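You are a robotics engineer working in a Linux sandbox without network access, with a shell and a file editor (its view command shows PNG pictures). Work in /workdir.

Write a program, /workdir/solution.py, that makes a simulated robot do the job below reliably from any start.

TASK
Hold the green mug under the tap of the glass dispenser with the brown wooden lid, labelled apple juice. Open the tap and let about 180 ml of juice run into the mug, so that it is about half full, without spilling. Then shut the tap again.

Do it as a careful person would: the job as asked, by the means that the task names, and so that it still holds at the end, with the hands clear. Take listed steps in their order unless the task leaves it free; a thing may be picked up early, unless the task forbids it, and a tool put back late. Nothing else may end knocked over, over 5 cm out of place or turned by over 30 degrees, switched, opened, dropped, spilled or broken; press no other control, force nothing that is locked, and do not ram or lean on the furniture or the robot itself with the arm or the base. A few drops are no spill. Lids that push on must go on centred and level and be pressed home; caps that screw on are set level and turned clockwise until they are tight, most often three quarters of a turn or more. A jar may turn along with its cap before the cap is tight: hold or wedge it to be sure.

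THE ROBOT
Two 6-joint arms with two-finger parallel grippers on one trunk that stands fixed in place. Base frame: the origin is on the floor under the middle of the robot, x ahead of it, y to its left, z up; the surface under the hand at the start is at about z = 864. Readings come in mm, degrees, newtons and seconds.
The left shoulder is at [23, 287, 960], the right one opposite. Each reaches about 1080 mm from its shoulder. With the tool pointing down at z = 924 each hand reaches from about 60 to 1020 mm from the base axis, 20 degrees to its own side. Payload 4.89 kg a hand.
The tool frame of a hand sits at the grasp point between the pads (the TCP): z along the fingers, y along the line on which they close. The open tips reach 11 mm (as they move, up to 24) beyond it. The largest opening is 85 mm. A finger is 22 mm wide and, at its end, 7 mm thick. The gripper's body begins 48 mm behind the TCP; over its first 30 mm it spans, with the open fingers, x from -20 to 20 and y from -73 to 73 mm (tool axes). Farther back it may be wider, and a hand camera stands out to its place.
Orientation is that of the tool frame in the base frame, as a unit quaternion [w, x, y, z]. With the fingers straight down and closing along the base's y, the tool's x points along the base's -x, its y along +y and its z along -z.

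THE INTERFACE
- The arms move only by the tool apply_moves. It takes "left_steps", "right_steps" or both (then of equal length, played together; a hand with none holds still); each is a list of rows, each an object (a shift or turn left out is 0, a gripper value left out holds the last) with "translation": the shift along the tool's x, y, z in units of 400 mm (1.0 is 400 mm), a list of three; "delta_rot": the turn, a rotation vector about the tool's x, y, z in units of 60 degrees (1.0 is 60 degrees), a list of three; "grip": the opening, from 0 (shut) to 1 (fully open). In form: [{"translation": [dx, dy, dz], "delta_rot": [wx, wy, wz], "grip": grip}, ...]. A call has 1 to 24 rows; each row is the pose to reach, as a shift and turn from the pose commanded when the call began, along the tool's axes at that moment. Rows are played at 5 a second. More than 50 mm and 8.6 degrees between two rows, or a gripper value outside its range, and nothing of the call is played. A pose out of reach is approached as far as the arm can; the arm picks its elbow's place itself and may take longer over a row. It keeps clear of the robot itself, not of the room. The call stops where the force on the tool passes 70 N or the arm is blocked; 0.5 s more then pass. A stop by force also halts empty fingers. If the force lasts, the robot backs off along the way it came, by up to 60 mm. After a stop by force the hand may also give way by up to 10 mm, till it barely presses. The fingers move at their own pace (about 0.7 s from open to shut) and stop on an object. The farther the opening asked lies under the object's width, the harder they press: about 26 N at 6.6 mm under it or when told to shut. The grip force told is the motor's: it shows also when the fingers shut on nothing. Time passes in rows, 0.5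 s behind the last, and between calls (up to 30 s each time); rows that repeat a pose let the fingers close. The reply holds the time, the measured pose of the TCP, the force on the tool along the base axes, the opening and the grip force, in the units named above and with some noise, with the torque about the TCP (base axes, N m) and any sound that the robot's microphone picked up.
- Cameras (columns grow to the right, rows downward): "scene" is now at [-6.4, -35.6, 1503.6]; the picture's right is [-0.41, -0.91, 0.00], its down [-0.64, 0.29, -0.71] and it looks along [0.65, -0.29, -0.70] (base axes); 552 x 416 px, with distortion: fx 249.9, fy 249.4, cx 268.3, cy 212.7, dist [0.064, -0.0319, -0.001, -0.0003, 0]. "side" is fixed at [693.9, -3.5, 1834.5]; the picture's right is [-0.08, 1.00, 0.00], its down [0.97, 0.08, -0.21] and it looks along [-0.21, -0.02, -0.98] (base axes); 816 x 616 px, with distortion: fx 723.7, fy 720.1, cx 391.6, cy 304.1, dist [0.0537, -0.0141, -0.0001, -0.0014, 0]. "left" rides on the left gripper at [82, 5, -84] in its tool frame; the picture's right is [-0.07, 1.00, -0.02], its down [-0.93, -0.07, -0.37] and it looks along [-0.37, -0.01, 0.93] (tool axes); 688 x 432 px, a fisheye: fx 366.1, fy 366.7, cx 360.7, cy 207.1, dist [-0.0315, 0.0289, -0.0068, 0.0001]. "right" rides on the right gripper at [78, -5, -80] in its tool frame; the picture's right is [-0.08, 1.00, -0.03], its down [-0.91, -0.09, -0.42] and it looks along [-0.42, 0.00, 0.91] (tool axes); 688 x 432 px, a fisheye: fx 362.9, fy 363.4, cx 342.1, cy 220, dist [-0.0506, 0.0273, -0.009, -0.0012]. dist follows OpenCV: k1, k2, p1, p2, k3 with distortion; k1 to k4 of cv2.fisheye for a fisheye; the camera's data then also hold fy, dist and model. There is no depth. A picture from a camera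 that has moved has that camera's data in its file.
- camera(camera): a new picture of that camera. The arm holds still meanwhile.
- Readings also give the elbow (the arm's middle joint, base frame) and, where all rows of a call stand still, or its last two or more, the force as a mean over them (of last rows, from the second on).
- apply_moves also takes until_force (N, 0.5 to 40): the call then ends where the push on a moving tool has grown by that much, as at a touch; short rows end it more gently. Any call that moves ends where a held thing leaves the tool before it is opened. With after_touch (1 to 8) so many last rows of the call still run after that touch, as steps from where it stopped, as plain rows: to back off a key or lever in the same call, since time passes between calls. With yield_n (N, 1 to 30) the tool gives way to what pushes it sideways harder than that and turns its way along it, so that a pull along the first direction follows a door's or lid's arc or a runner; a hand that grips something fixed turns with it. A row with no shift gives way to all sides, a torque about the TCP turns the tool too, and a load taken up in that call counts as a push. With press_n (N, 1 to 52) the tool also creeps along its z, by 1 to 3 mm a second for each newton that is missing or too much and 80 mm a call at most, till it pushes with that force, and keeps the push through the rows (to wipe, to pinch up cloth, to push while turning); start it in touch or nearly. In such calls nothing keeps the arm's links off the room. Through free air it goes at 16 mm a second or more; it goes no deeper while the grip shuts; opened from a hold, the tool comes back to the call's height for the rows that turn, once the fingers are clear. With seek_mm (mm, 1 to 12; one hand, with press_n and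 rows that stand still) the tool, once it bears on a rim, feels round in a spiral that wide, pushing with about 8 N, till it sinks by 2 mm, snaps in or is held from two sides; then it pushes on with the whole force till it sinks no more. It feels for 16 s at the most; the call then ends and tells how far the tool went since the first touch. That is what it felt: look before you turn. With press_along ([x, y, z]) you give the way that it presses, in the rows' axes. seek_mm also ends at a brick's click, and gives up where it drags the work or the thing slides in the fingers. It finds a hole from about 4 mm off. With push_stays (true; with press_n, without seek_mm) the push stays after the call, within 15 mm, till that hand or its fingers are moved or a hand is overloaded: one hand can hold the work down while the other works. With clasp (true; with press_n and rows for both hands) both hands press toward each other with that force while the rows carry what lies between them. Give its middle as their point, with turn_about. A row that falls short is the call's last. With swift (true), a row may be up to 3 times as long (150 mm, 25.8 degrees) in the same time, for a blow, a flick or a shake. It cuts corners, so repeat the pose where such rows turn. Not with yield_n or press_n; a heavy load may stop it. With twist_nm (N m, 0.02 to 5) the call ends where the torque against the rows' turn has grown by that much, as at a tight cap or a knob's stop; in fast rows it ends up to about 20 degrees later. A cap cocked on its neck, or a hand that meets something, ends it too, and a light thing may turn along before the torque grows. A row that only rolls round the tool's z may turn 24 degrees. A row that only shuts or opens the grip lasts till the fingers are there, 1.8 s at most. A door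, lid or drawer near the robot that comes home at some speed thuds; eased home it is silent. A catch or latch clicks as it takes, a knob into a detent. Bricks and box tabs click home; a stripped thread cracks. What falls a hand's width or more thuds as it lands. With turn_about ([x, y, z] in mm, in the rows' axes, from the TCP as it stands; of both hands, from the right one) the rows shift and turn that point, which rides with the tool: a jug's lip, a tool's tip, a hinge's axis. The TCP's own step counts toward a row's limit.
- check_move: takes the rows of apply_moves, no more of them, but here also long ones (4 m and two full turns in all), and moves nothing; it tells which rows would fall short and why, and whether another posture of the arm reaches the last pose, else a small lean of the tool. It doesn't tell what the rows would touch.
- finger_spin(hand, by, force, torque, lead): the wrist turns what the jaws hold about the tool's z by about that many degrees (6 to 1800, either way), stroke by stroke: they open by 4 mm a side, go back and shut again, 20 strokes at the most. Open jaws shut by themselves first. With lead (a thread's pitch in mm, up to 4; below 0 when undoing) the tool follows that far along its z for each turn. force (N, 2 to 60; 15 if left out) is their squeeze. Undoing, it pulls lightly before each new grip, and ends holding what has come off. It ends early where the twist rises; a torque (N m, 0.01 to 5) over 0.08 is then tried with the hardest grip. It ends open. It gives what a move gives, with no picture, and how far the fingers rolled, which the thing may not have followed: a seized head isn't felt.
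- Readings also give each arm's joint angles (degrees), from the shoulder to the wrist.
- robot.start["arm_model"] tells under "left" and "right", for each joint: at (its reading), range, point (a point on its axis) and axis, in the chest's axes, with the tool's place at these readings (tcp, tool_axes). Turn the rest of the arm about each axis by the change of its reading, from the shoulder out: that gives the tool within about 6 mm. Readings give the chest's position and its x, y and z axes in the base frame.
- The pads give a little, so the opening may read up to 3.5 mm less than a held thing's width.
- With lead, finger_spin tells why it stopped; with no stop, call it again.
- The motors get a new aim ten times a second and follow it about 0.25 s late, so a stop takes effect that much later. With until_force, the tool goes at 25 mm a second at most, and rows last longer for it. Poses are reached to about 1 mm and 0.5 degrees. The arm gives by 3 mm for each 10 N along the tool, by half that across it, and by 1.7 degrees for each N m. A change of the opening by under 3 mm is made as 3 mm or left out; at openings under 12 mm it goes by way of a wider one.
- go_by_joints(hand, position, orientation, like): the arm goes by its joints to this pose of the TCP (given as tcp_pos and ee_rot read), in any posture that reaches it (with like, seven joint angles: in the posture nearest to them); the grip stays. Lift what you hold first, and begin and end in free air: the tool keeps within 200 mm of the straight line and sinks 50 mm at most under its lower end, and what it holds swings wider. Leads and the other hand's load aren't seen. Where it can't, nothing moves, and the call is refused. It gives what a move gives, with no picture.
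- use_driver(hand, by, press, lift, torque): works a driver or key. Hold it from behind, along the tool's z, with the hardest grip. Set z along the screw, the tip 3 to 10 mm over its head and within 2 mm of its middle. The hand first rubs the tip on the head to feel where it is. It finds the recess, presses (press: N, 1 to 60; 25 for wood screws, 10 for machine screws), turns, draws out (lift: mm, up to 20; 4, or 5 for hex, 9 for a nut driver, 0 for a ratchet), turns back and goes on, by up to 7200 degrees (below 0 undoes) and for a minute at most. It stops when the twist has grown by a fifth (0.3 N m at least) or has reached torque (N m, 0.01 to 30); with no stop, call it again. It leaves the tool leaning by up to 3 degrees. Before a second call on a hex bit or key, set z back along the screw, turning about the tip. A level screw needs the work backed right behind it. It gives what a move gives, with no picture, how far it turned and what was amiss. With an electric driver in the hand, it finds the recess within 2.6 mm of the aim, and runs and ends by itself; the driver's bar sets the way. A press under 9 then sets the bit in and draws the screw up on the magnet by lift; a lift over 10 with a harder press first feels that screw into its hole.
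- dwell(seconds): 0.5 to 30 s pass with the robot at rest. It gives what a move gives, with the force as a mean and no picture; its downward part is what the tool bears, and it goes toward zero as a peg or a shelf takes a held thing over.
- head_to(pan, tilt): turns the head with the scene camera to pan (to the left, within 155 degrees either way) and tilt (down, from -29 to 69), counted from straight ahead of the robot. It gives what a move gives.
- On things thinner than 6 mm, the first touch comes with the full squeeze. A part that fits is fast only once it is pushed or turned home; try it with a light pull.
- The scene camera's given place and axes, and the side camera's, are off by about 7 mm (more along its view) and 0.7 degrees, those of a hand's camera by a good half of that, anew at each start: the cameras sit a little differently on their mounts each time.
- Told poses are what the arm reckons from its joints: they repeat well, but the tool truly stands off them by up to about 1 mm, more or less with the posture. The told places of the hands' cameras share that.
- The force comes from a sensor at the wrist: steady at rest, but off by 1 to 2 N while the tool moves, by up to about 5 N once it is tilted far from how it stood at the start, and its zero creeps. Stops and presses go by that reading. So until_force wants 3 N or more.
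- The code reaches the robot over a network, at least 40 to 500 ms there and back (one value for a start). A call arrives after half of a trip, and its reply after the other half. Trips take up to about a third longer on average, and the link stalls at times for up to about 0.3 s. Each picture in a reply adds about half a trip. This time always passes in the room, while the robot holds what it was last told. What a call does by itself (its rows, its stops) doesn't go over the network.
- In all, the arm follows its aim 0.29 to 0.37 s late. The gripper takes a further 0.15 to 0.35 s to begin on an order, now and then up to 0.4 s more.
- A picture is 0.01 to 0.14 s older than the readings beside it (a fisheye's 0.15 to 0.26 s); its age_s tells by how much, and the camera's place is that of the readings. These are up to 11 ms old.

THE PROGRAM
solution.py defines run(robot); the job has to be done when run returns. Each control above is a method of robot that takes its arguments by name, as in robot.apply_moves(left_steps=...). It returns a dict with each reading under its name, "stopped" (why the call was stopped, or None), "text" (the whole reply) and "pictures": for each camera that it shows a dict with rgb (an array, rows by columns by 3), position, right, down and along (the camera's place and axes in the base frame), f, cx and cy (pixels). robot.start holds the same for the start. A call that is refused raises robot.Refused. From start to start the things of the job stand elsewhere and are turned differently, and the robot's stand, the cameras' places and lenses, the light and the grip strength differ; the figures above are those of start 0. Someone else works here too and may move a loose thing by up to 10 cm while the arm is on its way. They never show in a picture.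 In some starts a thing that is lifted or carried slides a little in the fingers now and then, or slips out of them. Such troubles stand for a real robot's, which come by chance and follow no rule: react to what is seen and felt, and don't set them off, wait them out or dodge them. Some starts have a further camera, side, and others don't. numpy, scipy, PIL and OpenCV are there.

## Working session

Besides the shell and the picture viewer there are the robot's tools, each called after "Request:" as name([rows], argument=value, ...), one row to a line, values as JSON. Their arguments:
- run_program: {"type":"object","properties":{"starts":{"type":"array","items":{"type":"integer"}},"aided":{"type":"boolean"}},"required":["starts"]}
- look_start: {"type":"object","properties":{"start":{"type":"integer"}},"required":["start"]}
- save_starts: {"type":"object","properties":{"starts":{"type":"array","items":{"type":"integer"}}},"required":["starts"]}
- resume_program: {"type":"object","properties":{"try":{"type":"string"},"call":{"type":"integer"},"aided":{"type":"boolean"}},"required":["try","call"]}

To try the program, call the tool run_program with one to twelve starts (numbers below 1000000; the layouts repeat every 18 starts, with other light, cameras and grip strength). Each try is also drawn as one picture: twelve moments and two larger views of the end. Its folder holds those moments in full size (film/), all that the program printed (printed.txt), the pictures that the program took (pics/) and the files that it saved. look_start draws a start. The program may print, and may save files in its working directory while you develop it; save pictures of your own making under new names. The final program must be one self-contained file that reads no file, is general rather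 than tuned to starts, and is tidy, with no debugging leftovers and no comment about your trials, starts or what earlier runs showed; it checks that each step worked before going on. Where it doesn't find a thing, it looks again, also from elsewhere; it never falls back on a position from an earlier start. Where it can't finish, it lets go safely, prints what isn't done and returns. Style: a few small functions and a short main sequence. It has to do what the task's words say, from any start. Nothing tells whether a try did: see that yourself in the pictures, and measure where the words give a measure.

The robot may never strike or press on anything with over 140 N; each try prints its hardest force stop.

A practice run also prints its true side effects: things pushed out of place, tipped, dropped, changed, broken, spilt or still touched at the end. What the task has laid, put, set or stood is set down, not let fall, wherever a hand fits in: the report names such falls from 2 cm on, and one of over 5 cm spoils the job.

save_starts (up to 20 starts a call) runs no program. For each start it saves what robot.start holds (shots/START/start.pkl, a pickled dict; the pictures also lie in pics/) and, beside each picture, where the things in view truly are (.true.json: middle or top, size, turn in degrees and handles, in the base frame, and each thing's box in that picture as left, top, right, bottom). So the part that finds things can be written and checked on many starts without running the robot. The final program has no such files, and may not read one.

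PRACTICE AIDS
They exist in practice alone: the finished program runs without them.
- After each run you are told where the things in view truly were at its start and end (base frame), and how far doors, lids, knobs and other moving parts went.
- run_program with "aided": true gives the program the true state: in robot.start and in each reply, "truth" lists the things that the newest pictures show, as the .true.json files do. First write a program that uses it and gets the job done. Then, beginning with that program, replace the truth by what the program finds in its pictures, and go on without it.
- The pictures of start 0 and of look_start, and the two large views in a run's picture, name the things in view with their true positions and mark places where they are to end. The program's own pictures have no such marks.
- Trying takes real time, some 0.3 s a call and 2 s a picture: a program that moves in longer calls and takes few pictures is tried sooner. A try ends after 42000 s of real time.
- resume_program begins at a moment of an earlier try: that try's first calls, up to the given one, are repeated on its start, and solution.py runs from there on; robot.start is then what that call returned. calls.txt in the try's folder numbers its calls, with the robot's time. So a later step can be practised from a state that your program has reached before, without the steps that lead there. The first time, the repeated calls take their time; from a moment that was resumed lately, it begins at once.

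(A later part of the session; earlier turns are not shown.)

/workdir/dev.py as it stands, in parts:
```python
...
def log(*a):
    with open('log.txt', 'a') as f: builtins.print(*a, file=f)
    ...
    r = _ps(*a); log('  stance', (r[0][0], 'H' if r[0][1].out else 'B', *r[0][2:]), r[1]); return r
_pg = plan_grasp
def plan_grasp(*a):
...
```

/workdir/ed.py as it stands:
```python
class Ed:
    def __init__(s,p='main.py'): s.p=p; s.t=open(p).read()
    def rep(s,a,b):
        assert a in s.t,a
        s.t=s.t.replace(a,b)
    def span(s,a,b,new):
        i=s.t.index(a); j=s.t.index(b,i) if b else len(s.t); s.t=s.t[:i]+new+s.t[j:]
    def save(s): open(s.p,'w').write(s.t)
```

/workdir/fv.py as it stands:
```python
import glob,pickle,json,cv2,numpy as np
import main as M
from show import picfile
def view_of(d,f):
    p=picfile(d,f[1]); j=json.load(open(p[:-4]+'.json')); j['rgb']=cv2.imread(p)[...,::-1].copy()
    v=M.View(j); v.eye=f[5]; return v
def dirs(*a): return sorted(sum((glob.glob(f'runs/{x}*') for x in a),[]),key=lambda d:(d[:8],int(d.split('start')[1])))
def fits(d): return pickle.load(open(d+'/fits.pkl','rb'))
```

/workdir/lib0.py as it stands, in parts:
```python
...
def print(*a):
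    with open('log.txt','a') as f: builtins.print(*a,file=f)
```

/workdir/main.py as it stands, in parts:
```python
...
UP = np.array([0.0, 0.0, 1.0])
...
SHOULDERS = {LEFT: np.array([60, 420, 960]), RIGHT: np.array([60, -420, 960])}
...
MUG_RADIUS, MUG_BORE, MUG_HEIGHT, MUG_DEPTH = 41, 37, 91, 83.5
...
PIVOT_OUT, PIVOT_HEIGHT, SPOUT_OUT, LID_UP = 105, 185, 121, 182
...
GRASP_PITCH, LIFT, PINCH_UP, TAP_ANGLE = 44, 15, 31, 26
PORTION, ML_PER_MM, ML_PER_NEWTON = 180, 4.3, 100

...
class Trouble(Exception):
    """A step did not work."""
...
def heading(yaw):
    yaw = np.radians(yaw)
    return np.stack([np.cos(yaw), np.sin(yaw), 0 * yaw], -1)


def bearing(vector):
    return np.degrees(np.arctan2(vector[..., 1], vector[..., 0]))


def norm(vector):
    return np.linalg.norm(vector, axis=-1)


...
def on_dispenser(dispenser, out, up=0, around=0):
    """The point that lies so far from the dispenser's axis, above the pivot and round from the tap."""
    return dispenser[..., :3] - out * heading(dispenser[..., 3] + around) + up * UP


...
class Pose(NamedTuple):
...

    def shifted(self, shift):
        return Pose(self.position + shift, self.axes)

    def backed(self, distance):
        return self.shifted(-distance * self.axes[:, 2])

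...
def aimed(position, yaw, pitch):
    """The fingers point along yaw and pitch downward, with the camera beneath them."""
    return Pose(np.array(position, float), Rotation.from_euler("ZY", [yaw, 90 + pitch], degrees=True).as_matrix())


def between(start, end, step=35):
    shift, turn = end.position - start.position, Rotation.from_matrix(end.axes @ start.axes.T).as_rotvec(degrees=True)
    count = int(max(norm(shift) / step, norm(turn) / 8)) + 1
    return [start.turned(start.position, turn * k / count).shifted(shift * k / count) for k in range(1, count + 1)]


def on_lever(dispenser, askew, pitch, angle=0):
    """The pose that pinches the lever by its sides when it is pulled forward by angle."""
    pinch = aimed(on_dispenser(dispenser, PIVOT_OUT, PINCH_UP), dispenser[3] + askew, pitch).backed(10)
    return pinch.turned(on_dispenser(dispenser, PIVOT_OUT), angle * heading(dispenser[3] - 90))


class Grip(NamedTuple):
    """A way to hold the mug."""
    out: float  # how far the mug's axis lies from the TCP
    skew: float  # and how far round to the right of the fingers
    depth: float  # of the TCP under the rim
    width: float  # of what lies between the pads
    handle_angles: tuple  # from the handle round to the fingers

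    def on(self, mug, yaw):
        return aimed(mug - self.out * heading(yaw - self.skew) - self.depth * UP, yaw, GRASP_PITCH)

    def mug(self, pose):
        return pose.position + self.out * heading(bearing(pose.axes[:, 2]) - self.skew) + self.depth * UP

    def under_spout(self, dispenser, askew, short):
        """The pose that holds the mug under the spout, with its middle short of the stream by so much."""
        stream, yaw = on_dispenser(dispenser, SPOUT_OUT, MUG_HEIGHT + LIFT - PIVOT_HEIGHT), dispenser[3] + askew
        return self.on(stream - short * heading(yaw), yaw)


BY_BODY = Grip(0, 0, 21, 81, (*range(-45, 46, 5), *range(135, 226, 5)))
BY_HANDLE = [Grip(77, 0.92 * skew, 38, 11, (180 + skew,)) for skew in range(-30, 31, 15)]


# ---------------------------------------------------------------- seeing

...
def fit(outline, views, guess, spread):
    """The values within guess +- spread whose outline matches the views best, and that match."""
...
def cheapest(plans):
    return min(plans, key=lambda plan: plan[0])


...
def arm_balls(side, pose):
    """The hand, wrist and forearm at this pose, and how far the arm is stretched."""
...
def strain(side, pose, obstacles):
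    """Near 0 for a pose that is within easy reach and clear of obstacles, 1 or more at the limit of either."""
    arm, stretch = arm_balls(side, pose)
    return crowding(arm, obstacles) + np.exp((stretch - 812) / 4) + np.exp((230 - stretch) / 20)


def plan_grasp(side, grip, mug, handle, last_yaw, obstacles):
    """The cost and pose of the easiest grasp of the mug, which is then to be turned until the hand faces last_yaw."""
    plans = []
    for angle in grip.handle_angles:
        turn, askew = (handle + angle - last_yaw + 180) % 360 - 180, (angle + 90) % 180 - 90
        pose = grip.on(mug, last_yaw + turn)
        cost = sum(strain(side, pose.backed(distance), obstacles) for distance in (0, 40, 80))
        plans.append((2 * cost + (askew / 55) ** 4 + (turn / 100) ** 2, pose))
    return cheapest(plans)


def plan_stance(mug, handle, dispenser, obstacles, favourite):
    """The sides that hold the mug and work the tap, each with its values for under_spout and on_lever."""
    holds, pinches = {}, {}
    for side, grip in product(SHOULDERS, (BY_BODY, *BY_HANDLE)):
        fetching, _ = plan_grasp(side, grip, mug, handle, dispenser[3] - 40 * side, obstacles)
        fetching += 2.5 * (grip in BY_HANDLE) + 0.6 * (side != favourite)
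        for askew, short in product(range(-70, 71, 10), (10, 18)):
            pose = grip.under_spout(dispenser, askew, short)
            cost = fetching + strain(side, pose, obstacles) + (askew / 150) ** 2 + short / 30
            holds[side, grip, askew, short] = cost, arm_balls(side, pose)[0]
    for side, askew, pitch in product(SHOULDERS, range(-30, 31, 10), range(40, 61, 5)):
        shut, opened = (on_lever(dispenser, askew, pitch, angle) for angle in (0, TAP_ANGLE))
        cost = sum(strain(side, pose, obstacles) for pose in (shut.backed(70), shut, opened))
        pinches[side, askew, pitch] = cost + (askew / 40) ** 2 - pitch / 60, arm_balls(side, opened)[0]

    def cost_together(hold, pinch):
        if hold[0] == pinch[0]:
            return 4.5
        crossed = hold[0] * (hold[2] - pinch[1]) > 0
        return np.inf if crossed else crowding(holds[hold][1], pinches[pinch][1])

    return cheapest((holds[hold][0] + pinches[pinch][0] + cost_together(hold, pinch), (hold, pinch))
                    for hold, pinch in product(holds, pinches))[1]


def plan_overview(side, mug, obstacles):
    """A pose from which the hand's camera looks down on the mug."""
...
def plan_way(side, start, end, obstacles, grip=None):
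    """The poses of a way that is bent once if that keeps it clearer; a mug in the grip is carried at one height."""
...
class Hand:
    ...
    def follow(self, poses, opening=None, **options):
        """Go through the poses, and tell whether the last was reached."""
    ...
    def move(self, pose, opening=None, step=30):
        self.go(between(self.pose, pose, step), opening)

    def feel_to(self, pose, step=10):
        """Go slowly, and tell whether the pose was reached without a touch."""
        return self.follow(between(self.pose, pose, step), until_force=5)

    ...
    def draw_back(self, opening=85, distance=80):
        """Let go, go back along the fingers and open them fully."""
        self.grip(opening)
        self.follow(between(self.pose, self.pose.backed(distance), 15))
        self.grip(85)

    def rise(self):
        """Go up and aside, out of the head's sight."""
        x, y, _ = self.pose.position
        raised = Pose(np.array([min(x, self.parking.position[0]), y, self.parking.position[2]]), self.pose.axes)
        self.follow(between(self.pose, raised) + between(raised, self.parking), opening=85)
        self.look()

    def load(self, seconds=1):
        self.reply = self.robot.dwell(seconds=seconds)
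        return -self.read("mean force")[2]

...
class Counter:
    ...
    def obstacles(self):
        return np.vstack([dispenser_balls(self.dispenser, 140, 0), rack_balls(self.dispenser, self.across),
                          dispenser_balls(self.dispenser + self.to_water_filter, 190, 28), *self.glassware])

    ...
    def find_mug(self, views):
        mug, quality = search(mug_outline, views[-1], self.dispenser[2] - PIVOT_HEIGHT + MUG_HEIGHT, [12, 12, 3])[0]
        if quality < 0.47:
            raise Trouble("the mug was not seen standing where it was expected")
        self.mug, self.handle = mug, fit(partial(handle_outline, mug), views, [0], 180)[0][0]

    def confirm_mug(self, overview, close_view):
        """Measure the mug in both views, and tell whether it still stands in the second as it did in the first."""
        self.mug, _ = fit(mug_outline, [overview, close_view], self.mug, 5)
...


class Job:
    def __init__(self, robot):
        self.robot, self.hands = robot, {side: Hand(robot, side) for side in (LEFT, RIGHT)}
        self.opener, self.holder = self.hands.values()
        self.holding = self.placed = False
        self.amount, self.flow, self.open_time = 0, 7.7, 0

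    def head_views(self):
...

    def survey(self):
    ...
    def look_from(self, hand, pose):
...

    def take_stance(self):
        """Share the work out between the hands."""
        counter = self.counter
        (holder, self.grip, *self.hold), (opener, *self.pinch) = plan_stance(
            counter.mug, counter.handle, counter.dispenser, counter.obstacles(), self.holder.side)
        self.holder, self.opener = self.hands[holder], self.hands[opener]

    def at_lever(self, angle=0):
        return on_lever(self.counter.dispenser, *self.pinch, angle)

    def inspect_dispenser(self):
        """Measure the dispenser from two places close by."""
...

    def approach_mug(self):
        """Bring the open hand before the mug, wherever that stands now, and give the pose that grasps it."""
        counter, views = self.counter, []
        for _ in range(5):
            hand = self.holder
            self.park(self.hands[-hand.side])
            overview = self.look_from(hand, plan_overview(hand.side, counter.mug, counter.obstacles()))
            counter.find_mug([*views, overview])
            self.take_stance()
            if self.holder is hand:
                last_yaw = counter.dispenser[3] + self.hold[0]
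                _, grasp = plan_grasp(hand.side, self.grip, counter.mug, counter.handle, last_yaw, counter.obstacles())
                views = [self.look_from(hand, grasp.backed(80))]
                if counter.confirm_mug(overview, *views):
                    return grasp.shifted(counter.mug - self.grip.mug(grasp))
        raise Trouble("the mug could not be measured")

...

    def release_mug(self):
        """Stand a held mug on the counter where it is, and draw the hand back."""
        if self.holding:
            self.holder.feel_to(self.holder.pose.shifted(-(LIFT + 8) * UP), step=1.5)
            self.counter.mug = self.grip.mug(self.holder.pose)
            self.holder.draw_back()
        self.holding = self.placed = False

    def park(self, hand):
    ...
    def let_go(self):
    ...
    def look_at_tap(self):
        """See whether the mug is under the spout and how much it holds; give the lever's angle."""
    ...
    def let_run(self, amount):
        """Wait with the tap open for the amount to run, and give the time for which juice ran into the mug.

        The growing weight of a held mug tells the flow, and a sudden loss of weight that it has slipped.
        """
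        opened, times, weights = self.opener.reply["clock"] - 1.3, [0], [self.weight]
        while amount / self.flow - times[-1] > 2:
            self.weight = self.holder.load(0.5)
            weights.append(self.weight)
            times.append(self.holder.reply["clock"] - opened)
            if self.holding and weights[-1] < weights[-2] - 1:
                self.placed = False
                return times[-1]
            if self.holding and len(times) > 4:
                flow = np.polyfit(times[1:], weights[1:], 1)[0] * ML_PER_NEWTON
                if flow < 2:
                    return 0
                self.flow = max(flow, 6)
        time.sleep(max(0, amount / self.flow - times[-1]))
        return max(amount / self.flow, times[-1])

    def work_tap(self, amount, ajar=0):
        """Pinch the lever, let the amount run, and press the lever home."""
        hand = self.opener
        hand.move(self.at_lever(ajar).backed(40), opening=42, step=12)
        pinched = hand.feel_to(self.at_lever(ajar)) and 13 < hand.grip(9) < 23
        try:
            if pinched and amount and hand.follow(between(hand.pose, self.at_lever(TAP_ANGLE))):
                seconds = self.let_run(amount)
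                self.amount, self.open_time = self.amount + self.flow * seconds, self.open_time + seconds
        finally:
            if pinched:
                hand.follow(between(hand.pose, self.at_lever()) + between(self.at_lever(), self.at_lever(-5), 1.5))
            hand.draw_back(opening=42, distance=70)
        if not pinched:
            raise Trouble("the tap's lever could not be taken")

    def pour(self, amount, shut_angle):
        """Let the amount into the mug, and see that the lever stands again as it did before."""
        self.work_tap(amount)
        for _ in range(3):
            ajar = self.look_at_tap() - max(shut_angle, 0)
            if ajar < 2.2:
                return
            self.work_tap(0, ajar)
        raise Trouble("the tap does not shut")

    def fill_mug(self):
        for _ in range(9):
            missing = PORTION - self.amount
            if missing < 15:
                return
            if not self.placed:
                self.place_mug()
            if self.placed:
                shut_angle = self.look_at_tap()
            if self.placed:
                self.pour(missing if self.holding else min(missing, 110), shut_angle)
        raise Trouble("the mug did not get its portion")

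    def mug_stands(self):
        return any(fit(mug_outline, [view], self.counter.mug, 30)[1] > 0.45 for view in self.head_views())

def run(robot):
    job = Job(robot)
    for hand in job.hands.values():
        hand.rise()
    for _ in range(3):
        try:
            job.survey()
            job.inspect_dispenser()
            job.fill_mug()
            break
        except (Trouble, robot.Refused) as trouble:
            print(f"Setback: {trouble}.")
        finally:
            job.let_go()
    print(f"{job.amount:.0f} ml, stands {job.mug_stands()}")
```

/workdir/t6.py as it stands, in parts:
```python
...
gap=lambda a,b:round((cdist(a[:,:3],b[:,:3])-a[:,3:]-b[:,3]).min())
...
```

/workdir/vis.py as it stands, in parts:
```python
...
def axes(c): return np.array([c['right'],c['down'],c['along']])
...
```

```bash
cd /workdir && python3 -c "
import pickle,numpy as np
np.set_printoptions(suppress=True,precision=0)
L=pickle.load(open('layouts.pkl','rb'))
for s,l in L.items(): print(s,{k:np.round(v) if not isinstance(v,(dict,list)) else '..' for k,v in l.items()})
" | cut -c1-260; time python3 t6.py; ls runs/017_start16 runs/017_start16/pics
```

```text
0 {'mug': array([615., -43., 955.]), 'handle': np.float64(-120.0), 'disp': array([ 842., -119., 1049.,  -35.]), 'true': np.float16(1.0), 'normal': np.float64(1.0), 'edge': np.float64(448.0), 'things': '..'}
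1 {'mug': array([532., -28., 942.]), 'handle': np.float64(-23.0), 'disp': array([ 744.,  -61., 1036.,   -6.]), 'true': np.float16(1.0), 'normal': np.float64(-5.0), 'edge': np.float64(332.0), 'things': '..'}
2 {'mug': array([464., -84., 943.]), 'handle': np.float64(-56.0), 'disp': array([ 684.,  -43., 1037.,    2.]), 'true': np.float16(1.0), 'normal': np.float64(0.0), 'edge': np.float64(286.0), 'things': '..'}
3 {'mug': array([673.,  68., 943.]), 'handle': np.float64(-170.0), 'disp': array([ 951.,   78., 1036.,  -50.]), 'true': np.float16(0.0), 'normal': np.float64(-6.0), 'edge': np.float64(527.0), 'things': '..'}
4 {'mug': array([ 605., -254.,  943.]), 'handle': np.float64(-22.0), 'disp': array([ 940., -276., 1037.,  -37.]), 'true': np.float16(1.0), 'normal': np.float64(0.0), 'edge': np.float64(516.0), 'things': '..'}
5 {'mug': array([372., -12., 957.]), 'handle': np.float64(-17.0), 'disp': array([ 613.,  -27., 1051.,  -42.]), 'true': np.float16(1.0), 'normal': np.float64(-3.0), 'edge': np.float64(212.0), 'things': '..'}
6 {'mug': array([796., 172., 957.]), 'handle': np.float64(62.0), 'disp': array([ 995.,   85., 1051.,   35.]), 'true': np.float16(0.0), 'normal': np.float64(-5.0), 'edge': np.float64(560.0), 'things': '..'}
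7 {'mug': array([401., -72., 950.]), 'handle': np.float64(-147.0), 'disp': array([ 672.,   19., 1043.,  -43.]), 'true': np.float16(1.0), 'normal': np.float64(6.0), 'edge': np.float64(272.0), 'things': '..'}
8 {'mug': array([384., -85., 958.]), 'handle': np.float64(112.0), 'disp': array([ 671.,  -10., 1051.,  -14.]), 'true': np.float16(1.0), 'normal': np.float64(-1.0), 'edge': np.float64(258.0), 'things': '..'}
9 {'mug': array([436., -17., 955.]), 'handle': np.float64(-16.0), 'disp': array([ 759.,  -59., 1049.,  -41.]), 'true': np.float16(1.0), 'normal': np.float64(1.0), 'edge': np.float64(372.0), 'things': '..'}
10 {'mug': array([439., 140., 958.]), 'handle': np.float64(28.0), 'disp': array([ 734.,  247., 1052.,   67.]), 'true': np.float16(1.0), 'normal': np.float64(7.0), 'edge': np.float64(370.0), 'things': '..'}
11 {'mug': array([873., 111., 949.]), 'handle': np.float64(96.0), 'disp': array([1035., -184., 1043.,  -18.]), 'true': np.float16(1.0), 'normal': np.float64(-39.0), 'edge': np.float64(517.0), 'things': '..'}
12 {'mug': array([ 445., -219.,  956.]), 'handle': np.float64(110.0), 'disp': array([ 675., -253., 1050.,  -30.]), 'true': np.float16(1.0), 'normal': np.float64(-4.0), 'edge': np.float64(308.0), 'things': '..'}
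13 {'mug': array([459.,  81., 943.]), 'handle': np.float64(95.0), 'disp': array([ 715.,   43., 1037.,    0.]), 'true': np.float16(1.0), 'normal': np.float64(4.0), 'edge': np.float64(294.0), 'things': '..'}
14 {'mug': array([444.,  33., 956.]), 'handle': np.float64(-87.0), 'disp': array([ 686.,   44., 1050.,   47.]), 'true': np.float16(1.0), 'normal': np.float64(-0.0), 'edge': np.float64(290.0), 'things': '..'}
15 {'mug': array([419., 154., 952.]), 'handle': np.float64(-29.0), 'disp': array([ 650.,  304., 1046.,   62.]), 'true': np.float16(1.0), 'normal': np.float64(4.0), 'edge': np.float64(281.0), 'things': '..'}
16 {'mug': array([921., -19., 944.]), 'handle': np.float64(-176.0), 'disp': array([1117.,  181., 1038.,   -5.]), 'true': np.float16(0.0), 'normal': np.float64(39.0), 'edge': np.float64(546.0), 'things': '..'}
17 {'mug': array([361., -59., 945.]), 'handle': np.float64(82.0), 'disp': array([ 699.,  -22., 1039.,  -15.]), 'true': np.float16(1.0), 'normal': np.float64(3.0), 'edge': np.float64(310.0), 'things': '..'}
0 -36 (-1, 0, 40, 18) (1, 0, 60) str 527 683 gaps 29 67 13 grasp 45 cost 0.3 gap 32 way 29 str 415 ov 85 headhandle err 2 t 0.3
1 -1 (-1, 0, 40, 18) (1, 0, 60) str 401 608 gaps 29 104 13 grasp 2 cost 0.1 gap 78 way 29 str 398 ov 85 headhandle err 1 t 0.3
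2 2 (-1, 0, 40, 18) (1, 0, 60) str 350 581 gaps 29 123 13 grasp 94 cost 0.4 gap 65 way 29 str 352 ov 85 headhandle err 5 t 0.3
3 -44 (-1, 0, 50, 10) (1, 10, 60) str 781 706 gaps 20 89 11 grasp 40 cost 0.6 gap 17 way 4 str 528 ov 85 headhandle err 147 t 0.3
4 -37 (-1, 0, 60, 18) (1, 10, 50) str 541 807 gaps 16 21 11 grasp -12 cost 0.2 gap 58 way 16 str 338 ov 85 headhandle err 29 t 0.2
5 -39 (-1, 0, 50, 18) (1, 10, 55) str 440 452 gaps 22 61 12 grasp 3 cost 0.1 gap 32 way 20 str 329 ov 85 headhandle err 3 t 0.2
6 40 (1, 0, -40, 18) (-1, 0, 60) str 675 791 gaps 29 150 13 grasp 42 cost 0.3 gap 31 way 29 str 613 ov 85 headhandle err -77 t 0.3
7 -49 (-1, 0, 70, 18) (1, 30, 50) str 480 452 gaps 6 43 12 grasp -2 cost 0.6 gap 28 way 6 str 296 ov 85 headhandle err 1 t 0.3
8 -13 (-1, 0, 40, 18) (1, 0, 60) str 399 523 gaps 29 89 13 grasp 102 cost 0.6 gap 81 way 29 str 316 ov 85 headhandle err -3 t 0.3
9 -41 (-1, 0, 40, 18) (1, 0, 60) str 523 592 gaps 29 64 13 grasp -6 cost 0.0 gap 77 way 29 str 373 ov 85 headhandle err 2 t 0.3
10 59 (1, 0, -40, 18) (-1, 0, 60) str 497 703 gaps 29 62 13 grasp 33 cost 0.0 gap 129 way 29 str 345 ov 85 headhandle err 1 t 0.3
11 21 (1, 0, -40, 18) (-1, 0, 60) str 775 771 gaps 29 143 13 grasp -69 cost 0.0 gap 48 way 29 str 667 ov 70 headhandle err -2 t 0.3
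12 -26 (-1, 0, 40, 18) (1, 0, 60) str 293 662 gaps 29 104 13 grasp 90 cost 0.7 gap 74 way 29 str 316 ov 85 headhandle err -2 t 0.3
13 -4 (-1, 0, 40, 18) (1, 0, 60) str 433 541 gaps 29 104 13 grasp 70 cost 0.1 gap 50 way 29 str 387 ov 85 headhandle err -2 t 0.3
14 47 (-1, 0, 30, 18) (1, -10, 60) str 440 667 gaps 33 96 11 grasp 83 cost 0.0 gap 89 way 33 str 362 ov 85 headhandle err 4 t 0.3
15 58 (-1, 0, 20, 18) (1, -20, 60) str 572 522 gaps 6 106 9 grasp 116 cost 0.3 gap 68 way 6 str 505 ov 85 headhandle err 5 t 0.3
16 -44 (1, 0, 30, 10) (1, 0, 55) str 745 788 gaps 23 51 -16 grasp 24 cost 0.1 gap 29 way 5 str 777 ov 55 headhandle err -159 t 0.3
17 -18 (-1, 0, 40, 18) (1, 0, 60) str 411 540 gaps 22 111 13 grasp 102 cost 0.7 gap 130 way 22 str 297 ov 85 headhandle err -3 t 0.3
16 -44 (-1, 77, 60, 10) (1, 0, 55) str 791 788 gaps 26 51 56 grasp 41 cost 0.2 gap 31 way 2 str 714 ov 55 headhandle err -159 t 0.3
16 -44 (1, 0, 30, 10) (1, 0, 55) str 745 788 gaps 23 51 -16 grasp 29 cost 0.1 gap 41 way 3 str 793 ov 55 headhandle err -159 t 0.3
16 -44 (1, 0, 30, 10) (1, 0, 55) str 745 788 gaps 23 51 -16 grasp 50 cost 1.6 gap 13 way 4 str 774 ov 70 headhandle err -159 t 0.2
16 -44 (1, 0, 30, 10) (1, 0, 55) str 745 788 gaps 23 51 -16 grasp 51 cost 6.6 gap -2 way 11 str 792 ov 70 headhandle err -159 t 0.3
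runs/017_start16:
calls.txt
film
film.png
fits.pkl
log.txt
pics
printed.txt
solution.py

runs/017_start16/pics:
000_left.json
000_left.png
000_right.json
000_right.png
000_scene.json
000_scene.png
000_side.json
000_side.png
003_left.json
003_left.png
007_right.json
007_right.png
009_scene.json
009_scene.png
013_right.json
013_right.png
018_right.json
018_right.png
035_right.json
035_right.png
043_right.json
043_right.png
061_right.json
061_right.png
real	0m7.611s
user	0m7.644s
sys	0m0.056s
```

Request:
look_start(start=16)

```text
clock: 0.0
left_tcp_pos: [473.4, 299.4, 1248.6]
left_ee_rot: [0.001, -0.001, 1.0, -0.001]
left_contact_force: [0.0, 0.0, 0.0]
left_ft_torque: [0.0, 0.0, 0.0]
left_gripper_width: 85.1
left_grasp_force: 0.1
left_joint angles: [-1.9, -9.1, 0.0, 82.7, 73.7, 89.9, -1.8]
left_elbow: [-7.1, 411.0, 1380.2]
right_tcp_pos: [365.9, -128.8, 1256.8]
right_ee_rot: [0.0, 0.0, 1.0, 0.0]
right_contact_force: [0.0, 0.0, 0.0]
right_ft_torque: [0.0, 0.0, 0.0]
right_gripper_width: 85.1
right_grasp_force: 0.1
right_joint angles: [25.1, -9.9, 0.0, 82.0, 72.2, 90.0, 25.0]
right_elbow: [-9.0, -445.1, 1378.9]
chest position: [-0.1, 0.0, 959.9]
chest axes: [[1.0, 0.0001, 0.0], [-0.0001, 1.0, 0.0], [0.0, 0.0, 1.0]]
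head pan, tilt: [7.7, 22.1]
pictures: runs/018_start16/pics/000_scene.png, runs/018_start16/pics/000_right.png, runs/018_start16/pics/000_left.png, runs/018_start16/pics/000_side.png
```

View /workdir/runs/018_start16/pics/000_side.png

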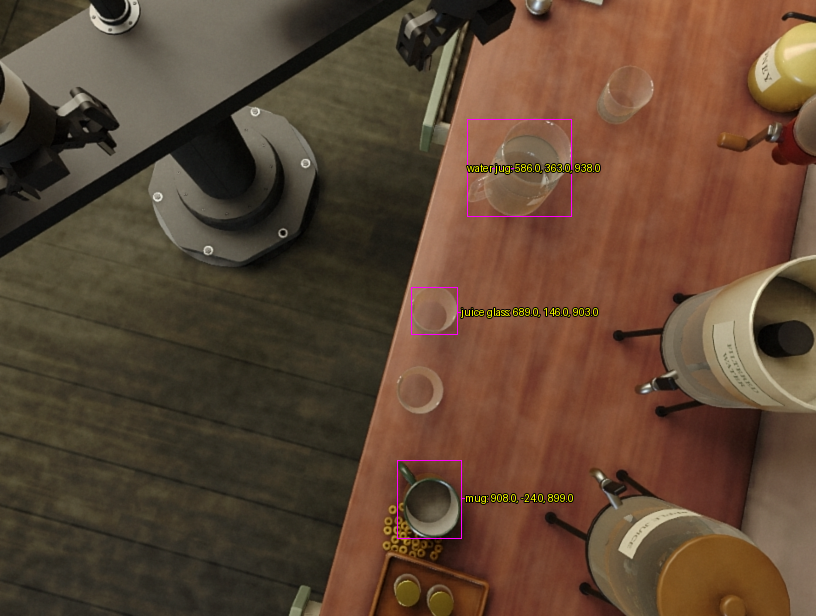

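```bash
cd /workdir && cat > t15.py <<'E'
from t6 import *
l=L[16]; c=C[16]; c.dispenser=D=l['disp']; ob=c.obstacles()
print([np.round(g[0]) for g in c.glassware])
m,h=l['mug'],-176
for g in BY_HANDLE:
    k,p=plan_grasp(-1,g,m,h,D[3]+40,ob); G,s=arm_balls(-1,p)
    print('skew',g.skew,f'grasp cost {k:.2f} gap',gap(G,ob),'str',round(s))
    for askew in range(20,81,10):
      print('    ',askew,end=' ')
      for short in (10,18):
        q=g.under_spout(D,askew,short); A,s=arm_balls(-1,q); B,_=arm_balls(1,on_lever(D,0,55,26))
        w=plan_way(-1,p.shifted(15*UP),q,ob,g)
        print(f'| strain {strain(-1,q,ob):.2f} str {s:.0f} gap {gap(A,ob)} {gap(A,B)} way {min(gap(arm_balls(-1,x)[0],ob) for x in w)}',end='')
      print()
E
python3 t15.py
```

```text
[array([774.,  49., 889.,  39.]), array([692., 137., 887.,  39.]), array([ 822., -505.,  904.,   39.]), array([574., 368., 919.,  60.])]
skew -27.6 grasp cost 66.08 gap -21 str 693
     20 | strain 0.88 str 790 gap 2 24 way -22| strain 1.69 str 783 gap -4 24 way -21
     30 | strain 2.31 str 786 gap -6 43 way -23| strain 5.91 str 778 gap -14 44 way -23
     40 | strain 0.32 str 790 gap 12 56 way -14| strain 0.53 str 782 gap 6 58 way -13
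     50 | strain 0.10 str 802 gap 34 58 way -12| strain 0.03 str 794 gap 38 63 way -13
     60 | strain 10.89 str 822 gap 40 60 way -12| strain 1.85 str 814 gap 47 66 way -12
     70 | strain 7356.01 str 848 gap 26 63 way -14| strain 1579.26 str 841 gap 34 70 way -14
     80 | strain 20271750.56 str 879 gap 15 65 way -43| strain 5864411.39 str 874 gap 22 71 way -22
skew -13.8 grasp cost 66.22 gap -20 str 662
     20 | strain 0.36 str 790 gap 11 7 way -20| strain 0.52 str 783 gap 7 8 way -19
     30 | strain 3.56 str 782 gap -10 35 way -23| strain 8.88 str 774 gap -17 38 way -23
     40 | strain 1.54 str 782 gap -3 47 way -13| strain 3.42 str 774 gap -10 50 way -16
     50 | strain 0.07 str 791 gap 25 58 way -5| strain 0.09 str 783 gap 21 63 way -6
     60 | strain 0.33 str 807 gap 48 60 way -5| strain 0.06 str 800 gap 55 66 way -5
     70 | strain 124.41 str 831 gap 34 63 way -8| strain 26.37 str 825 gap 41 69 way -7
     80 | strain 236853.83 str 862 gap 20 66 way -18| strain 67879.08 str 857 gap 28 72 way -9
skew 0.0 grasp cost 80.86 gap -24 str 638
     20 | strain 0.28 str 795 gap 12 -11 way -21| strain 0.24 str 788 gap 14 -9 way -21
     30 | strain 1.59 str 783 gap -3 23 way -28| strain 3.39 str 775 gap -10 28 way -26
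     40 | strain 4.35 str 779 gap -12 40 way -26| strain 11.21 str 771 gap -19 43 way -20
     50 | strain 0.37 str 784 gap 9 53 way -8| strain 0.61 str 776 gap 4 57 way -8
     60 | strain 0.03 str 797 gap 42 60 way -8| strain 0.01 str 790 gap 40 65 way -6
     70 | strain 4.24 str 818 gap 43 61 way -6| strain 0.88 str 811 gap 50 67 way -6
     80 | strain 4485.49 str 846 gap 29 65 way -14| strain 1264.18 str 841 gap 35 71 way -14
skew 13.8 grasp cost 35.23 gap -17 str 624
     20 | strain 0.68 str 805 gap 6 -29 way -25| strain 0.46 str 797 gap 8 -28 way -26
     30 | strain 0.34 str 789 gap 10 10 way -25| strain 0.57 str 781 gap 5 13 way -31
     40 | strain 3.60 str 781 gap -10 30 way -28| strain 9.42 str 773 gap -18 34 way -26
     50 | strain 1.47 str 781 gap -3 45 way -9| strain 2.97 str 774 gap -9 49 way -11
     60 | strain 0.06 str 791 gap 26 56 way -1| strain 0.07 str 783 gap 23 60 way -1
     70 | strain 0.37 str 808 gap 52 60 way 1| strain 0.08 str 802 gap 54 65 way 1
     80 | strain 178.48 str 833 gap 38 61 way -6| strain 49.16 str 828 gap 44 67 way -6
skew 27.6 grasp cost 10.21 gap -7 str 622
     20 | strain 5.29 str 818 gap 2 -47 way -24| strain 1.46 str 811 gap 3 -46 way -27
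     30 | strain 0.26 str 799 gap 14 -6 way -22| strain 0.21 str 791 gap 16 -3 way -29
     40 | strain 0.98 str 787 gap 1 13 way -24| strain 2.27 str 779 gap -6 17 way -24
     50 | strain 2.20 str 784 gap -6 34 way -17| strain 5.29 str 776 gap -13 38 way -21
     60 | strain 0.23 str 789 gap 13 50 way 2| strain 0.34 str 782 gap 9 55 way 3
     70 | strain 0.10 str 803 gap 45 55 way 3| strain 0.03 str 796 gap 44 60 way 2
     80 | strain 18.62 str 824 gap 49 58 way -5| strain 4.99 str 818 gap 53 63 way 5
```

```bash
cd /workdir && cp main.py main_v2.py && cat > e7.py <<'E'
from ed import Ed
e=Ed()
e.rep('''def norm(vector):''','''def wrapped(angle):
    return (angle + 180) % 360 - 180


def norm(vector):''')
e.rep('''    def shifted(self, shift):''','''    @property
    def yaw(self):
        return bearing(self.axes[:, 2])

    def shifted(self, shift):''')
e.span('class Grip(NamedTuple):','# ---------------------------------------------------------------- seeing','''class Grip(NamedTuple):
    """A way to hold the mug."""
    out: float  # from the TCP to the mug's axis
    depth: float  # of the TCP under the rim
    width: float  # of what lies between the pads
    handle_angles: tuple  # from the handle round to the fingers

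    def on(self, mug, yaw):
        return aimed(mug - self.out * heading(yaw) - self.depth * UP, yaw, GRASP_PITCH)

    def mug(self, pose):
        return pose.position + self.out * heading(pose.yaw) + self.depth * UP

    def under_spout(self, dispenser, askew, short):
        """The pose that holds the mug under the spout, with its middle short of the stream by so much."""
        stream, yaw = on_dispenser(dispenser, SPOUT_OUT, MUG_HEIGHT + LIFT - PIVOT_HEIGHT), dispenser[3] + askew
        return self.on(stream - short * heading(yaw), yaw)


BY_BODY = Grip(0, 21, 81, (*range(-45, 46, 5), *range(135, 226, 5)))
BY_HANDLE = Grip(74, 38, 11, (180,))


''')
e.span('def plan_grasp(','    for side, askew, pitch in product(SHOULDERS, range(-30','''def grasp_cost(side, pose, easy_yaw, obstacles):
    coming = sum(strain(side, pose.backed(distance), obstacles) for distance in (0, 40, 80))
    return 2 * coming + (wrapped(pose.yaw - easy_yaw) / 100) ** 2


def grasps(side, grip, mug, handle, easy_yaw, obstacles):
    """The poses that take the mug in this grip, as (cost, pose); it costs more to have a finger near the handle."""
    for angle in grip.handle_angles:
        pose = grip.on(mug, handle + angle)
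        yield grasp_cost(side, pose, easy_yaw, obstacles) + (wrapped(2 * angle) / 110) ** 4, pose


def plan_carry(side, grip, goal, mug, handle, obstacles):
    """The side, grip, grasp and end of the next carry: to the goal, or first to where that grip is easier to take."""
    cost, grasp = cheapest(grasps(side, grip, mug, handle, goal.yaw, obstacles))
    plans = [(cost, (side, grip, grasp, goal))]
    for helper in SHOULDERS if cost > 2 else ():
        takes = [take for take in grasps(helper, BY_BODY, mug, handle, goal.yaw, obstacles) if take[0] < cost - 2]
        for short, misfit in product((0, 60, 120), range(-120, 121, 20)):
            place, yaw = grip.mug(goal) - short * heading(goal.yaw) - LIFT * UP, goal.yaw + misfit
            later = 2 + min(grasp_cost(side, grip.on(place, yaw), goal.yaw, obstacles), 3) + abs(misfit) / 50
            for taking, grasp in sorted(takes, key=lambda take: take[0])[:12]:
                end = BY_BODY.on(place, grasp.yaw - handle + yaw + 180)
                leaving = grasp_cost(helper, end, goal.yaw, obstacles)
                plans.append((taking + leaving + later, (helper, BY_BODY, grasp, end.shifted(LIFT * UP))))
    return cheapest(plans)[1]


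def plan_stance(mug, handle, dispenser, obstacles):
    """The sides that hold the mug and work the tap, each with its values for under_spout and on_lever."""
    holds, pinches = {}, {}
    for side, grip in product(SHOULDERS, (BY_BODY, BY_HANDLE)):
        fetching, _ = cheapest(grasps(side, grip, mug, handle, dispenser[3] - 40 * side, obstacles))
        fetching = min(fetching, 1) + 1.2 * (grip is BY_HANDLE)
        for askew, short in product(range(-70, 71, 10), (10, 18)):
            pose = grip.under_spout(dispenser, askew, short)
            cost = fetching + strain(side, pose, obstacles) + (askew / 150) ** 2 + short / 30
            holds[side, grip, askew, short] = cost, arm_balls(side, pose)[0]
''')
e.rep("            return 4.5\n","            return 3.5\n")
e.span('    def take_stance(self):','    def at_lever(','''    def take_stance(self):
        """Share the work out between the hands, and plan the next carry of the mug."""
        counter, obstacles = self.counter, self.counter.obstacles()
        (side, grip, *hold), (opener, *self.pinch) = plan_stance(counter.mug, counter.handle, counter.dispenser, obstacles)
        goal = grip.under_spout(counter.dispenser, *hold)
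        side, self.grip, self.grasp, self.end = plan_carry(side, grip, goal, counter.mug, counter.handle, obstacles)
        self.holder, self.opener, self.last_carry = self.hands[side], self.hands[opener], self.end is goal

''')
e.span('    def approach_mug(self):','    def release_mug(','''    def look_at_mug(self, pose):
        self.park(self.hands[-self.holder.side])
        return self.look_from(self.holder, pose)

    def approach_mug(self):
        """Bring the open hand before the mug, wherever that stands now, and give the pose that grasps it."""
        counter, views = self.counter, []
        for _ in range(4):
            overview = self.look_at_mug(plan_overview(self.holder.side, counter.mug, counter.obstacles()))
            counter.find_mug([*views, overview])
            self.take_stance()
            views = [self.look_at_mug(self.grasp.backed(80))]
            if counter.confirm_mug(overview, *views):
                return self.grip.on(counter.mug, self.grasp.yaw)
        raise Trouble("the mug could not be measured")

    def fetch_mug(self):
        """Take the mug and carry it; tell whether it is still held at the end."""
        grasp, hand, grip = self.approach_mug(), self.holder, self.grip
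        hand.grip(min(85, grip.width + 34))
        if not hand.feel_to(grasp):
            return False
        tare = hand.load()
        self.holding = abs(hand.grip(grip.width - 9) - grip.width) < 4
        if not self.holding:
            return False
        hand.move(grasp.shifted(LIFT * UP), step=6)
        way = plan_way(hand.side, hand.pose, self.end, self.counter.obstacles(), grip)
        arrived = hand.load() > tare + 1 and hand.follow(way, until_force=6)
        self.counter.mug, self.weight = grip.mug(hand.pose), hand.load()
        return arrived and self.weight > tare + 1

    def place_mug(self):
        """Bring the mug toward the spout. It stays held there, unless only one hand can reach that far."""
        self.release_mug()
        placed = self.fetch_mug() and self.last_carry
        if not self.holding:
            self.holder.draw_back()
        elif not placed or self.holder is self.opener:
            self.release_mug()
        self.placed = placed

''')
e.save()
d=Ed('dev.py')
d.span('_pg = plan_grasp','def run(robot)','''_pg = plan_carry
def plan_carry(*a):
    r = _pg(*a); log(f'  grasp yaw', f"{'L' if r[0] > 0 else 'R'}{'h' if r[1].out else ''}{r[2].yaw:.0f}" + ('' if r[3] is a[2] else f'>{r[3].yaw:.0f}')); return r
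''')
d.save()
E
python3 e7.py; cat > t6.py <<'E'
from fv import *
from main import *
import sys
L=pickle.load(open('layouts.pkl','rb'))
C=pickle.load(open('counters.pkl','rb'))
gap=lambda a,b:round((cdist(a[:,:3],b[:,:3])-a[:,3:]-b[:,3]).min())
def tell(s,mug,handle):
  l=L[s]; c=C[s]; c.dispenser=D=l['disp']; ob=c.obstacles()
  print(s,np.round(mug[:2]),round(handle),end=' ')
  for i in range(5):
    t=time.time()
    h,p=plan_stance(mug,handle,D,ob); goal=h[1].under_spout(D,*h[2:])
    side,grip,g,end=plan_carry(h[0],h[1],goal,mug,handle,ob); t=time.time()-t
    A,sa=arm_balls(side,end); G,sg=arm_balls(side,g)
    w=plan_way(side,g.shifted(15*UP),end,ob,grip)
    print('      '*(i>0),(h[0],h[1].out,*h[2:]),p,f"{side} {grip.out} yaw {g.yaw:.0f}>{end.yaw:.0f} str {sg:.0f}>{sa:.0f} gap {gap(G,ob)}>{min(gap(arm_balls(side,q)[0],ob) for q in w)}>{gap(A,ob)} t {t:.1f}")
    if end is goal: break
    mug=grip.mug(end)-15*UP; handle+=end.yaw-g.yaw
if __name__=='__main__':
  for s,l in L.items(): tell(s,l['mug'],l['handle'])
  for m,h in (([995,39,944],-154),([962,36,944],-166),([903,76,944],-155),([877,12,944],-164),([962,36,944],-196),([921,-19,944],90),([921,-19,944],30),([921,-19,944],-40)): tell(16,np.array(m,float),h)
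E
python3 t6.py
```

```text
0 [615. -43.] -120  (-1, 0, 40, 18) (1, 0, 60) -1 0 yaw 45>5 str 415>527 gap 32>29>29 t 0.2
1 [532. -28.] -23  (-1, 0, 40, 18) (1, 0, 60) -1 0 yaw 2>34 str 398>401 gap 78>29>29 t 0.2
2 [464. -84.] -56  (-1, 0, 40, 18) (1, 0, 60) -1 0 yaw 94>42 str 352>350 gap 65>29>29 t 0.2
3 [673.  68.] -170  (-1, 0, 50, 10) (1, 10, 60) -1 0 yaw 40>0 str 528>781 gap 17>4>20 t 0.2
4 [ 605. -254.] -22  (-1, 0, 60, 18) (1, 10, 50) -1 0 yaw -12>23 str 338>541 gap 58>16>16 t 0.2
5 [372. -12.] -17  (-1, 0, 50, 18) (1, 10, 55) -1 0 yaw 3>8 str 329>440 gap 32>20>22 t 0.2
6 [796. 172.] 62  (1, 0, -40, 18) (-1, 0, 60) 1 0 yaw 42>-5 str 613>675 gap 31>29>29 t 0.2
7 [401. -72.] -147  (-1, 0, 70, 18) (1, 30, 50) -1 0 yaw -2>27 str 296>480 gap 28>6>6 t 0.2
8 [384. -85.] 112  (-1, 0, 40, 18) (1, 0, 60) -1 0 yaw 102>26 str 316>399 gap 81>29>29 t 0.2
9 [436. -17.] -16  (-1, 0, 40, 18) (1, 0, 60) -1 0 yaw -6>-1 str 373>523 gap 77>29>29 t 0.2
10 [439. 140.] 28  (1, 0, -40, 18) (-1, 0, 60) 1 0 yaw 33>27 str 345>497 gap 129>29>29 t 0.2
11 [873. 111.] 96  (1, 0, -40, 18) (-1, 0, 60) 1 0 yaw -69>-58 str 667>775 gap 48>29>29 t 0.1
12 [ 445. -219.] 110  (-1, 0, 40, 18) (1, 0, 60) -1 0 yaw 90>10 str 316>293 gap 74>29>29 t 0.1
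13 [459.  81.] 95  (-1, 0, 40, 18) (1, 0, 60) -1 0 yaw 70>40 str 387>433 gap 50>29>29 t 0.1
14 [444.  33.] -87  (-1, 0, 30, 18) (1, -10, 60) -1 0 yaw 83>77 str 362>440 gap 89>33>33 t 0.1
15 [419. 154.] -29  (1, 0, -40, 18) (-1, 0, 60) 1 0 yaw 16>22 str 272>373 gap 91>29>29 t 0.1
16 [921. -19.] -176  (-1, 74, 60, 10) (1, 0, 55) -1 0 yaw 9>80 str 705>801 gap 27>37>40 t 0.6
       (-1, 74, 60, 10) (1, 0, 55) -1 74 yaw 75>55 str 742>800 gap 27>23>43 t 0.1
17 [361. -59.] 82  (-1, 0, 40, 18) (1, 0, 60) -1 0 yaw 102>25 str 297>411 gap 130>22>22 t 0.1
16 [995.  39.] -154  (-1, 74, 60, 10) (1, 0, 55) -1 74 yaw 26>55 str 713>800 gap 32>6>43 t 0.1
16 [962.  36.] -166  (-1, 74, 60, 10) (1, 0, 55) -1 0 yaw 19>80 str 761>801 gap 24>32>40 t 0.6
       (-1, 74, 60, 10) (1, 0, 55) -1 74 yaw 75>55 str 742>800 gap 27>23>43 t 0.1
16 [903.  76.] -155  (-1, 74, 60, 10) (1, 0, 55) -1 0 yaw 50>80 str 732>801 gap 13>24>40 t 0.6
       (-1, 74, 60, 10) (1, 0, 55) -1 0 yaw 55>75 str 758>790 gap 30>36>38 t 0.5
       (-1, 74, 60, 10) (1, 0, 55) -1 74 yaw 75>55 str 742>800 gap 27>23>43 t 0.1
16 [877.  12.] -164  (-1, 74, 60, 10) (1, 0, 55) -1 0 yaw 61>80 str 694>801 gap 0>14>40 t 0.6
       (-1, 74, 60, 10) (1, 0, 55) -1 0 yaw 40>80 str 748>801 gap 5>21>40 t 0.6
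       (-1, 74, 60, 10) (1, 0, 55) -1 74 yaw 75>55 str 742>800 gap 27>23>43 t 0.1
16 [962.  36.] -196  (-1, 74, 60, 10) (1, 0, 55) 1 0 yaw -31>40 str 728>780 gap 12>18>19 t 0.6
       (-1, 74, 60, 10) (1, 0, 55) -1 74 yaw 55>55 str 799>800 gap 33>43>43 t 0.1
16 [921. -19.] 90  (-1, 74, 60, 10) (1, 0, 55) -1 0 yaw 55>80 str 715>801 gap 51>39>40 t 0.6
       (-1, 74, 60, 10) (1, 0, 55) 1 0 yaw -70>50 str 723>804 gap 20>5>16 t 0.6
       (-1, 74, 60, 10) (1, 0, 55) -1 74 yaw 55>55 str 799>800 gap 33>43>43 t 0.1
16 [921. -19.] 30  (-1, 74, 60, 10) (1, 0, 55) 1 0 yaw 30>-65 str 790>714 gap 32>16>35 t 0.6
       (-1, 74, 60, 10) (1, 0, 55) -1 0 yaw 80>40 str 799>749 gap 34>6>6 t 0.6
       (-1, 74, 60, 10) (1, 0, 55) -1 74 yaw 75>55 str 742>800 gap 27>23>43 t 0.1
16 [921. -19.] -40  (-1, 74, 60, 10) (1, 0, 55) 1 0 yaw 5>-60 str 742>705 gap 19>6>28 t 0.6
       (-1, 74, 60, 10) (1, 0, 55) -1 74 yaw 75>55 str 742>800 gap 27>23>43 t 0.1
```

```bash
cd /workdir && cat > e8.py <<'E'
from ed import Ed
e=Ed()
e.rep('''        self.holding = self.placed = False
        self.amount, self.flow''','''        self.holding = self.placed = self.tap_open = False
        self.amount, self.flow''')
e.rep('''                if flow < 2:
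                    return 0
''','''                if flow < 2:
                    raise Trouble("the mug got no heavier with the tap open")
''')
e.rep('''        counter, obstacles = self.counter, self.counter.obstacles()
        (side, grip, *hold), (opener, *self.pinch) = plan_stance(counter.mug, counter.handle, counter.dispenser, obstacles)
        goal = grip.under_spout(counter.dispenser, *hold)
        side, self.grip, self.grasp, self.end = plan_carry(side, grip, goal, counter.mug, counter.handle, obstacles)
''','''        dispenser, scene = self.counter.dispenser, (self.counter.mug, self.counter.handle, self.counter.obstacles())
        (side, grip, *hold), (opener, *self.pinch) = plan_stance(dispenser, *scene)
        goal = grip.under_spout(dispenser, *hold)
        side, self.grip, self.grasp, self.end = plan_carry(side, grip, goal, *scene)
''')
e.rep("def plan_stance(mug, handle, dispenser, obstacles):","def plan_stance(dispenser, mug, handle, obstacles):")
e.span('    def work_tap(self',None,'''    def work_tap(self, amount, ajar=0):
        """Pinch the lever, let the amount run, and press the lever home."""
        hand = self.opener
        hand.move(self.at_lever(ajar).backed(40), opening=42, step=12)
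        pinched = hand.feel_to(self.at_lever(ajar)) and 13 < hand.grip(9) < 23
        self.tap_open = True
        try:
            if pinched and amount and hand.follow(between(hand.pose, self.at_lever(TAP_ANGLE))):
                seconds = self.let_run(amount)
                self.amount, self.open_time = self.amount + self.flow * seconds, self.open_time + seconds
        finally:
            if pinched:
                hand.follow(between(hand.pose, self.at_lever()) + between(self.at_lever(), self.at_lever(-5), 1.5))
            hand.draw_back(opening=42, distance=70)
        if not pinched:
            raise Trouble("the tap's lever could not be taken")

    def see_tap_shut(self):
        """See that a lever that has been worked stands as it did before, and press it again if it does not."""
        for _ in range(3 if self.tap_open else 0):
            ajar = self.look_at_tap() - self.shut_angle
            self.tap_open = ajar > 2.2
            if not self.tap_open:
                break
            self.work_tap(0, ajar)
        if self.tap_open:
            raise Trouble("the tap does not shut")

    def fill_mug(self):
        for _ in range(10):
            self.see_tap_shut()
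            missing = PORTION - self.amount
            if missing < TOLERANCE:
                return
            if not self.placed:
                self.place_mug()
            if self.placed:
                self.shut_angle = max(0, self.look_at_tap())
            if self.placed:
                self.work_tap(missing if self.holding else min(missing, 110))
        raise Trouble("the mug did not get its portion")

    def shortcomings(self):
        """What is not as the task asks."""
        if not self.amount:
            yield "no juice is in the mug"
        else:
            if abs(self.amount - PORTION) > 2 * TOLERANCE:
                yield f"the mug holds about {self.amount:.0f} ml"
            if self.last_carry and self.holder is self.opener:
                yield "the mug stood under the tap instead of being held, as only one hand reaches there"
            if not any(fit(mug_outline, [view], self.counter.mug, 30)[1] > 0.45 for view in self.head_views()):
                yield "the mug was not seen standing at the end"
        if self.tap_open:
            yield "the tap was not seen shut"


def run(robot):
    job = Job(robot)
    for hand in job.hands.values():
        hand.rise()
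    for _ in range(3):
        try:
            job.survey()
            job.inspect_dispenser()
            job.fill_mug()
            break
        except (Trouble, robot.Refused) as trouble:
            print(f"Setback: {trouble}.")
        finally:
            job.let_go()
    undone = "; ".join(job.shortcomings())
    print(f"Not done: {undone}." if undone else f"Done: about {job.amount:.0f} ml are in the mug, the tap is shut.")
''')
e.rep("PORTION, ML_PER_MM, ML_PER_NEWTON = 180, 4.3, 100","PORTION, TOLERANCE, ML_PER_MM, ML_PER_NEWTON = 180, 15, 4.3, 100")
e.save()
t=Ed('t6.py'); t.rep("plan_stance(mug,handle,D,ob)","plan_stance(D,mug,handle,ob)"); t.save()
E
python3 e8.py && cat main.py dev.py > solution.py && python3 -c "import solution" && awk 'length>120' main.py
```

```text
(no output)
```

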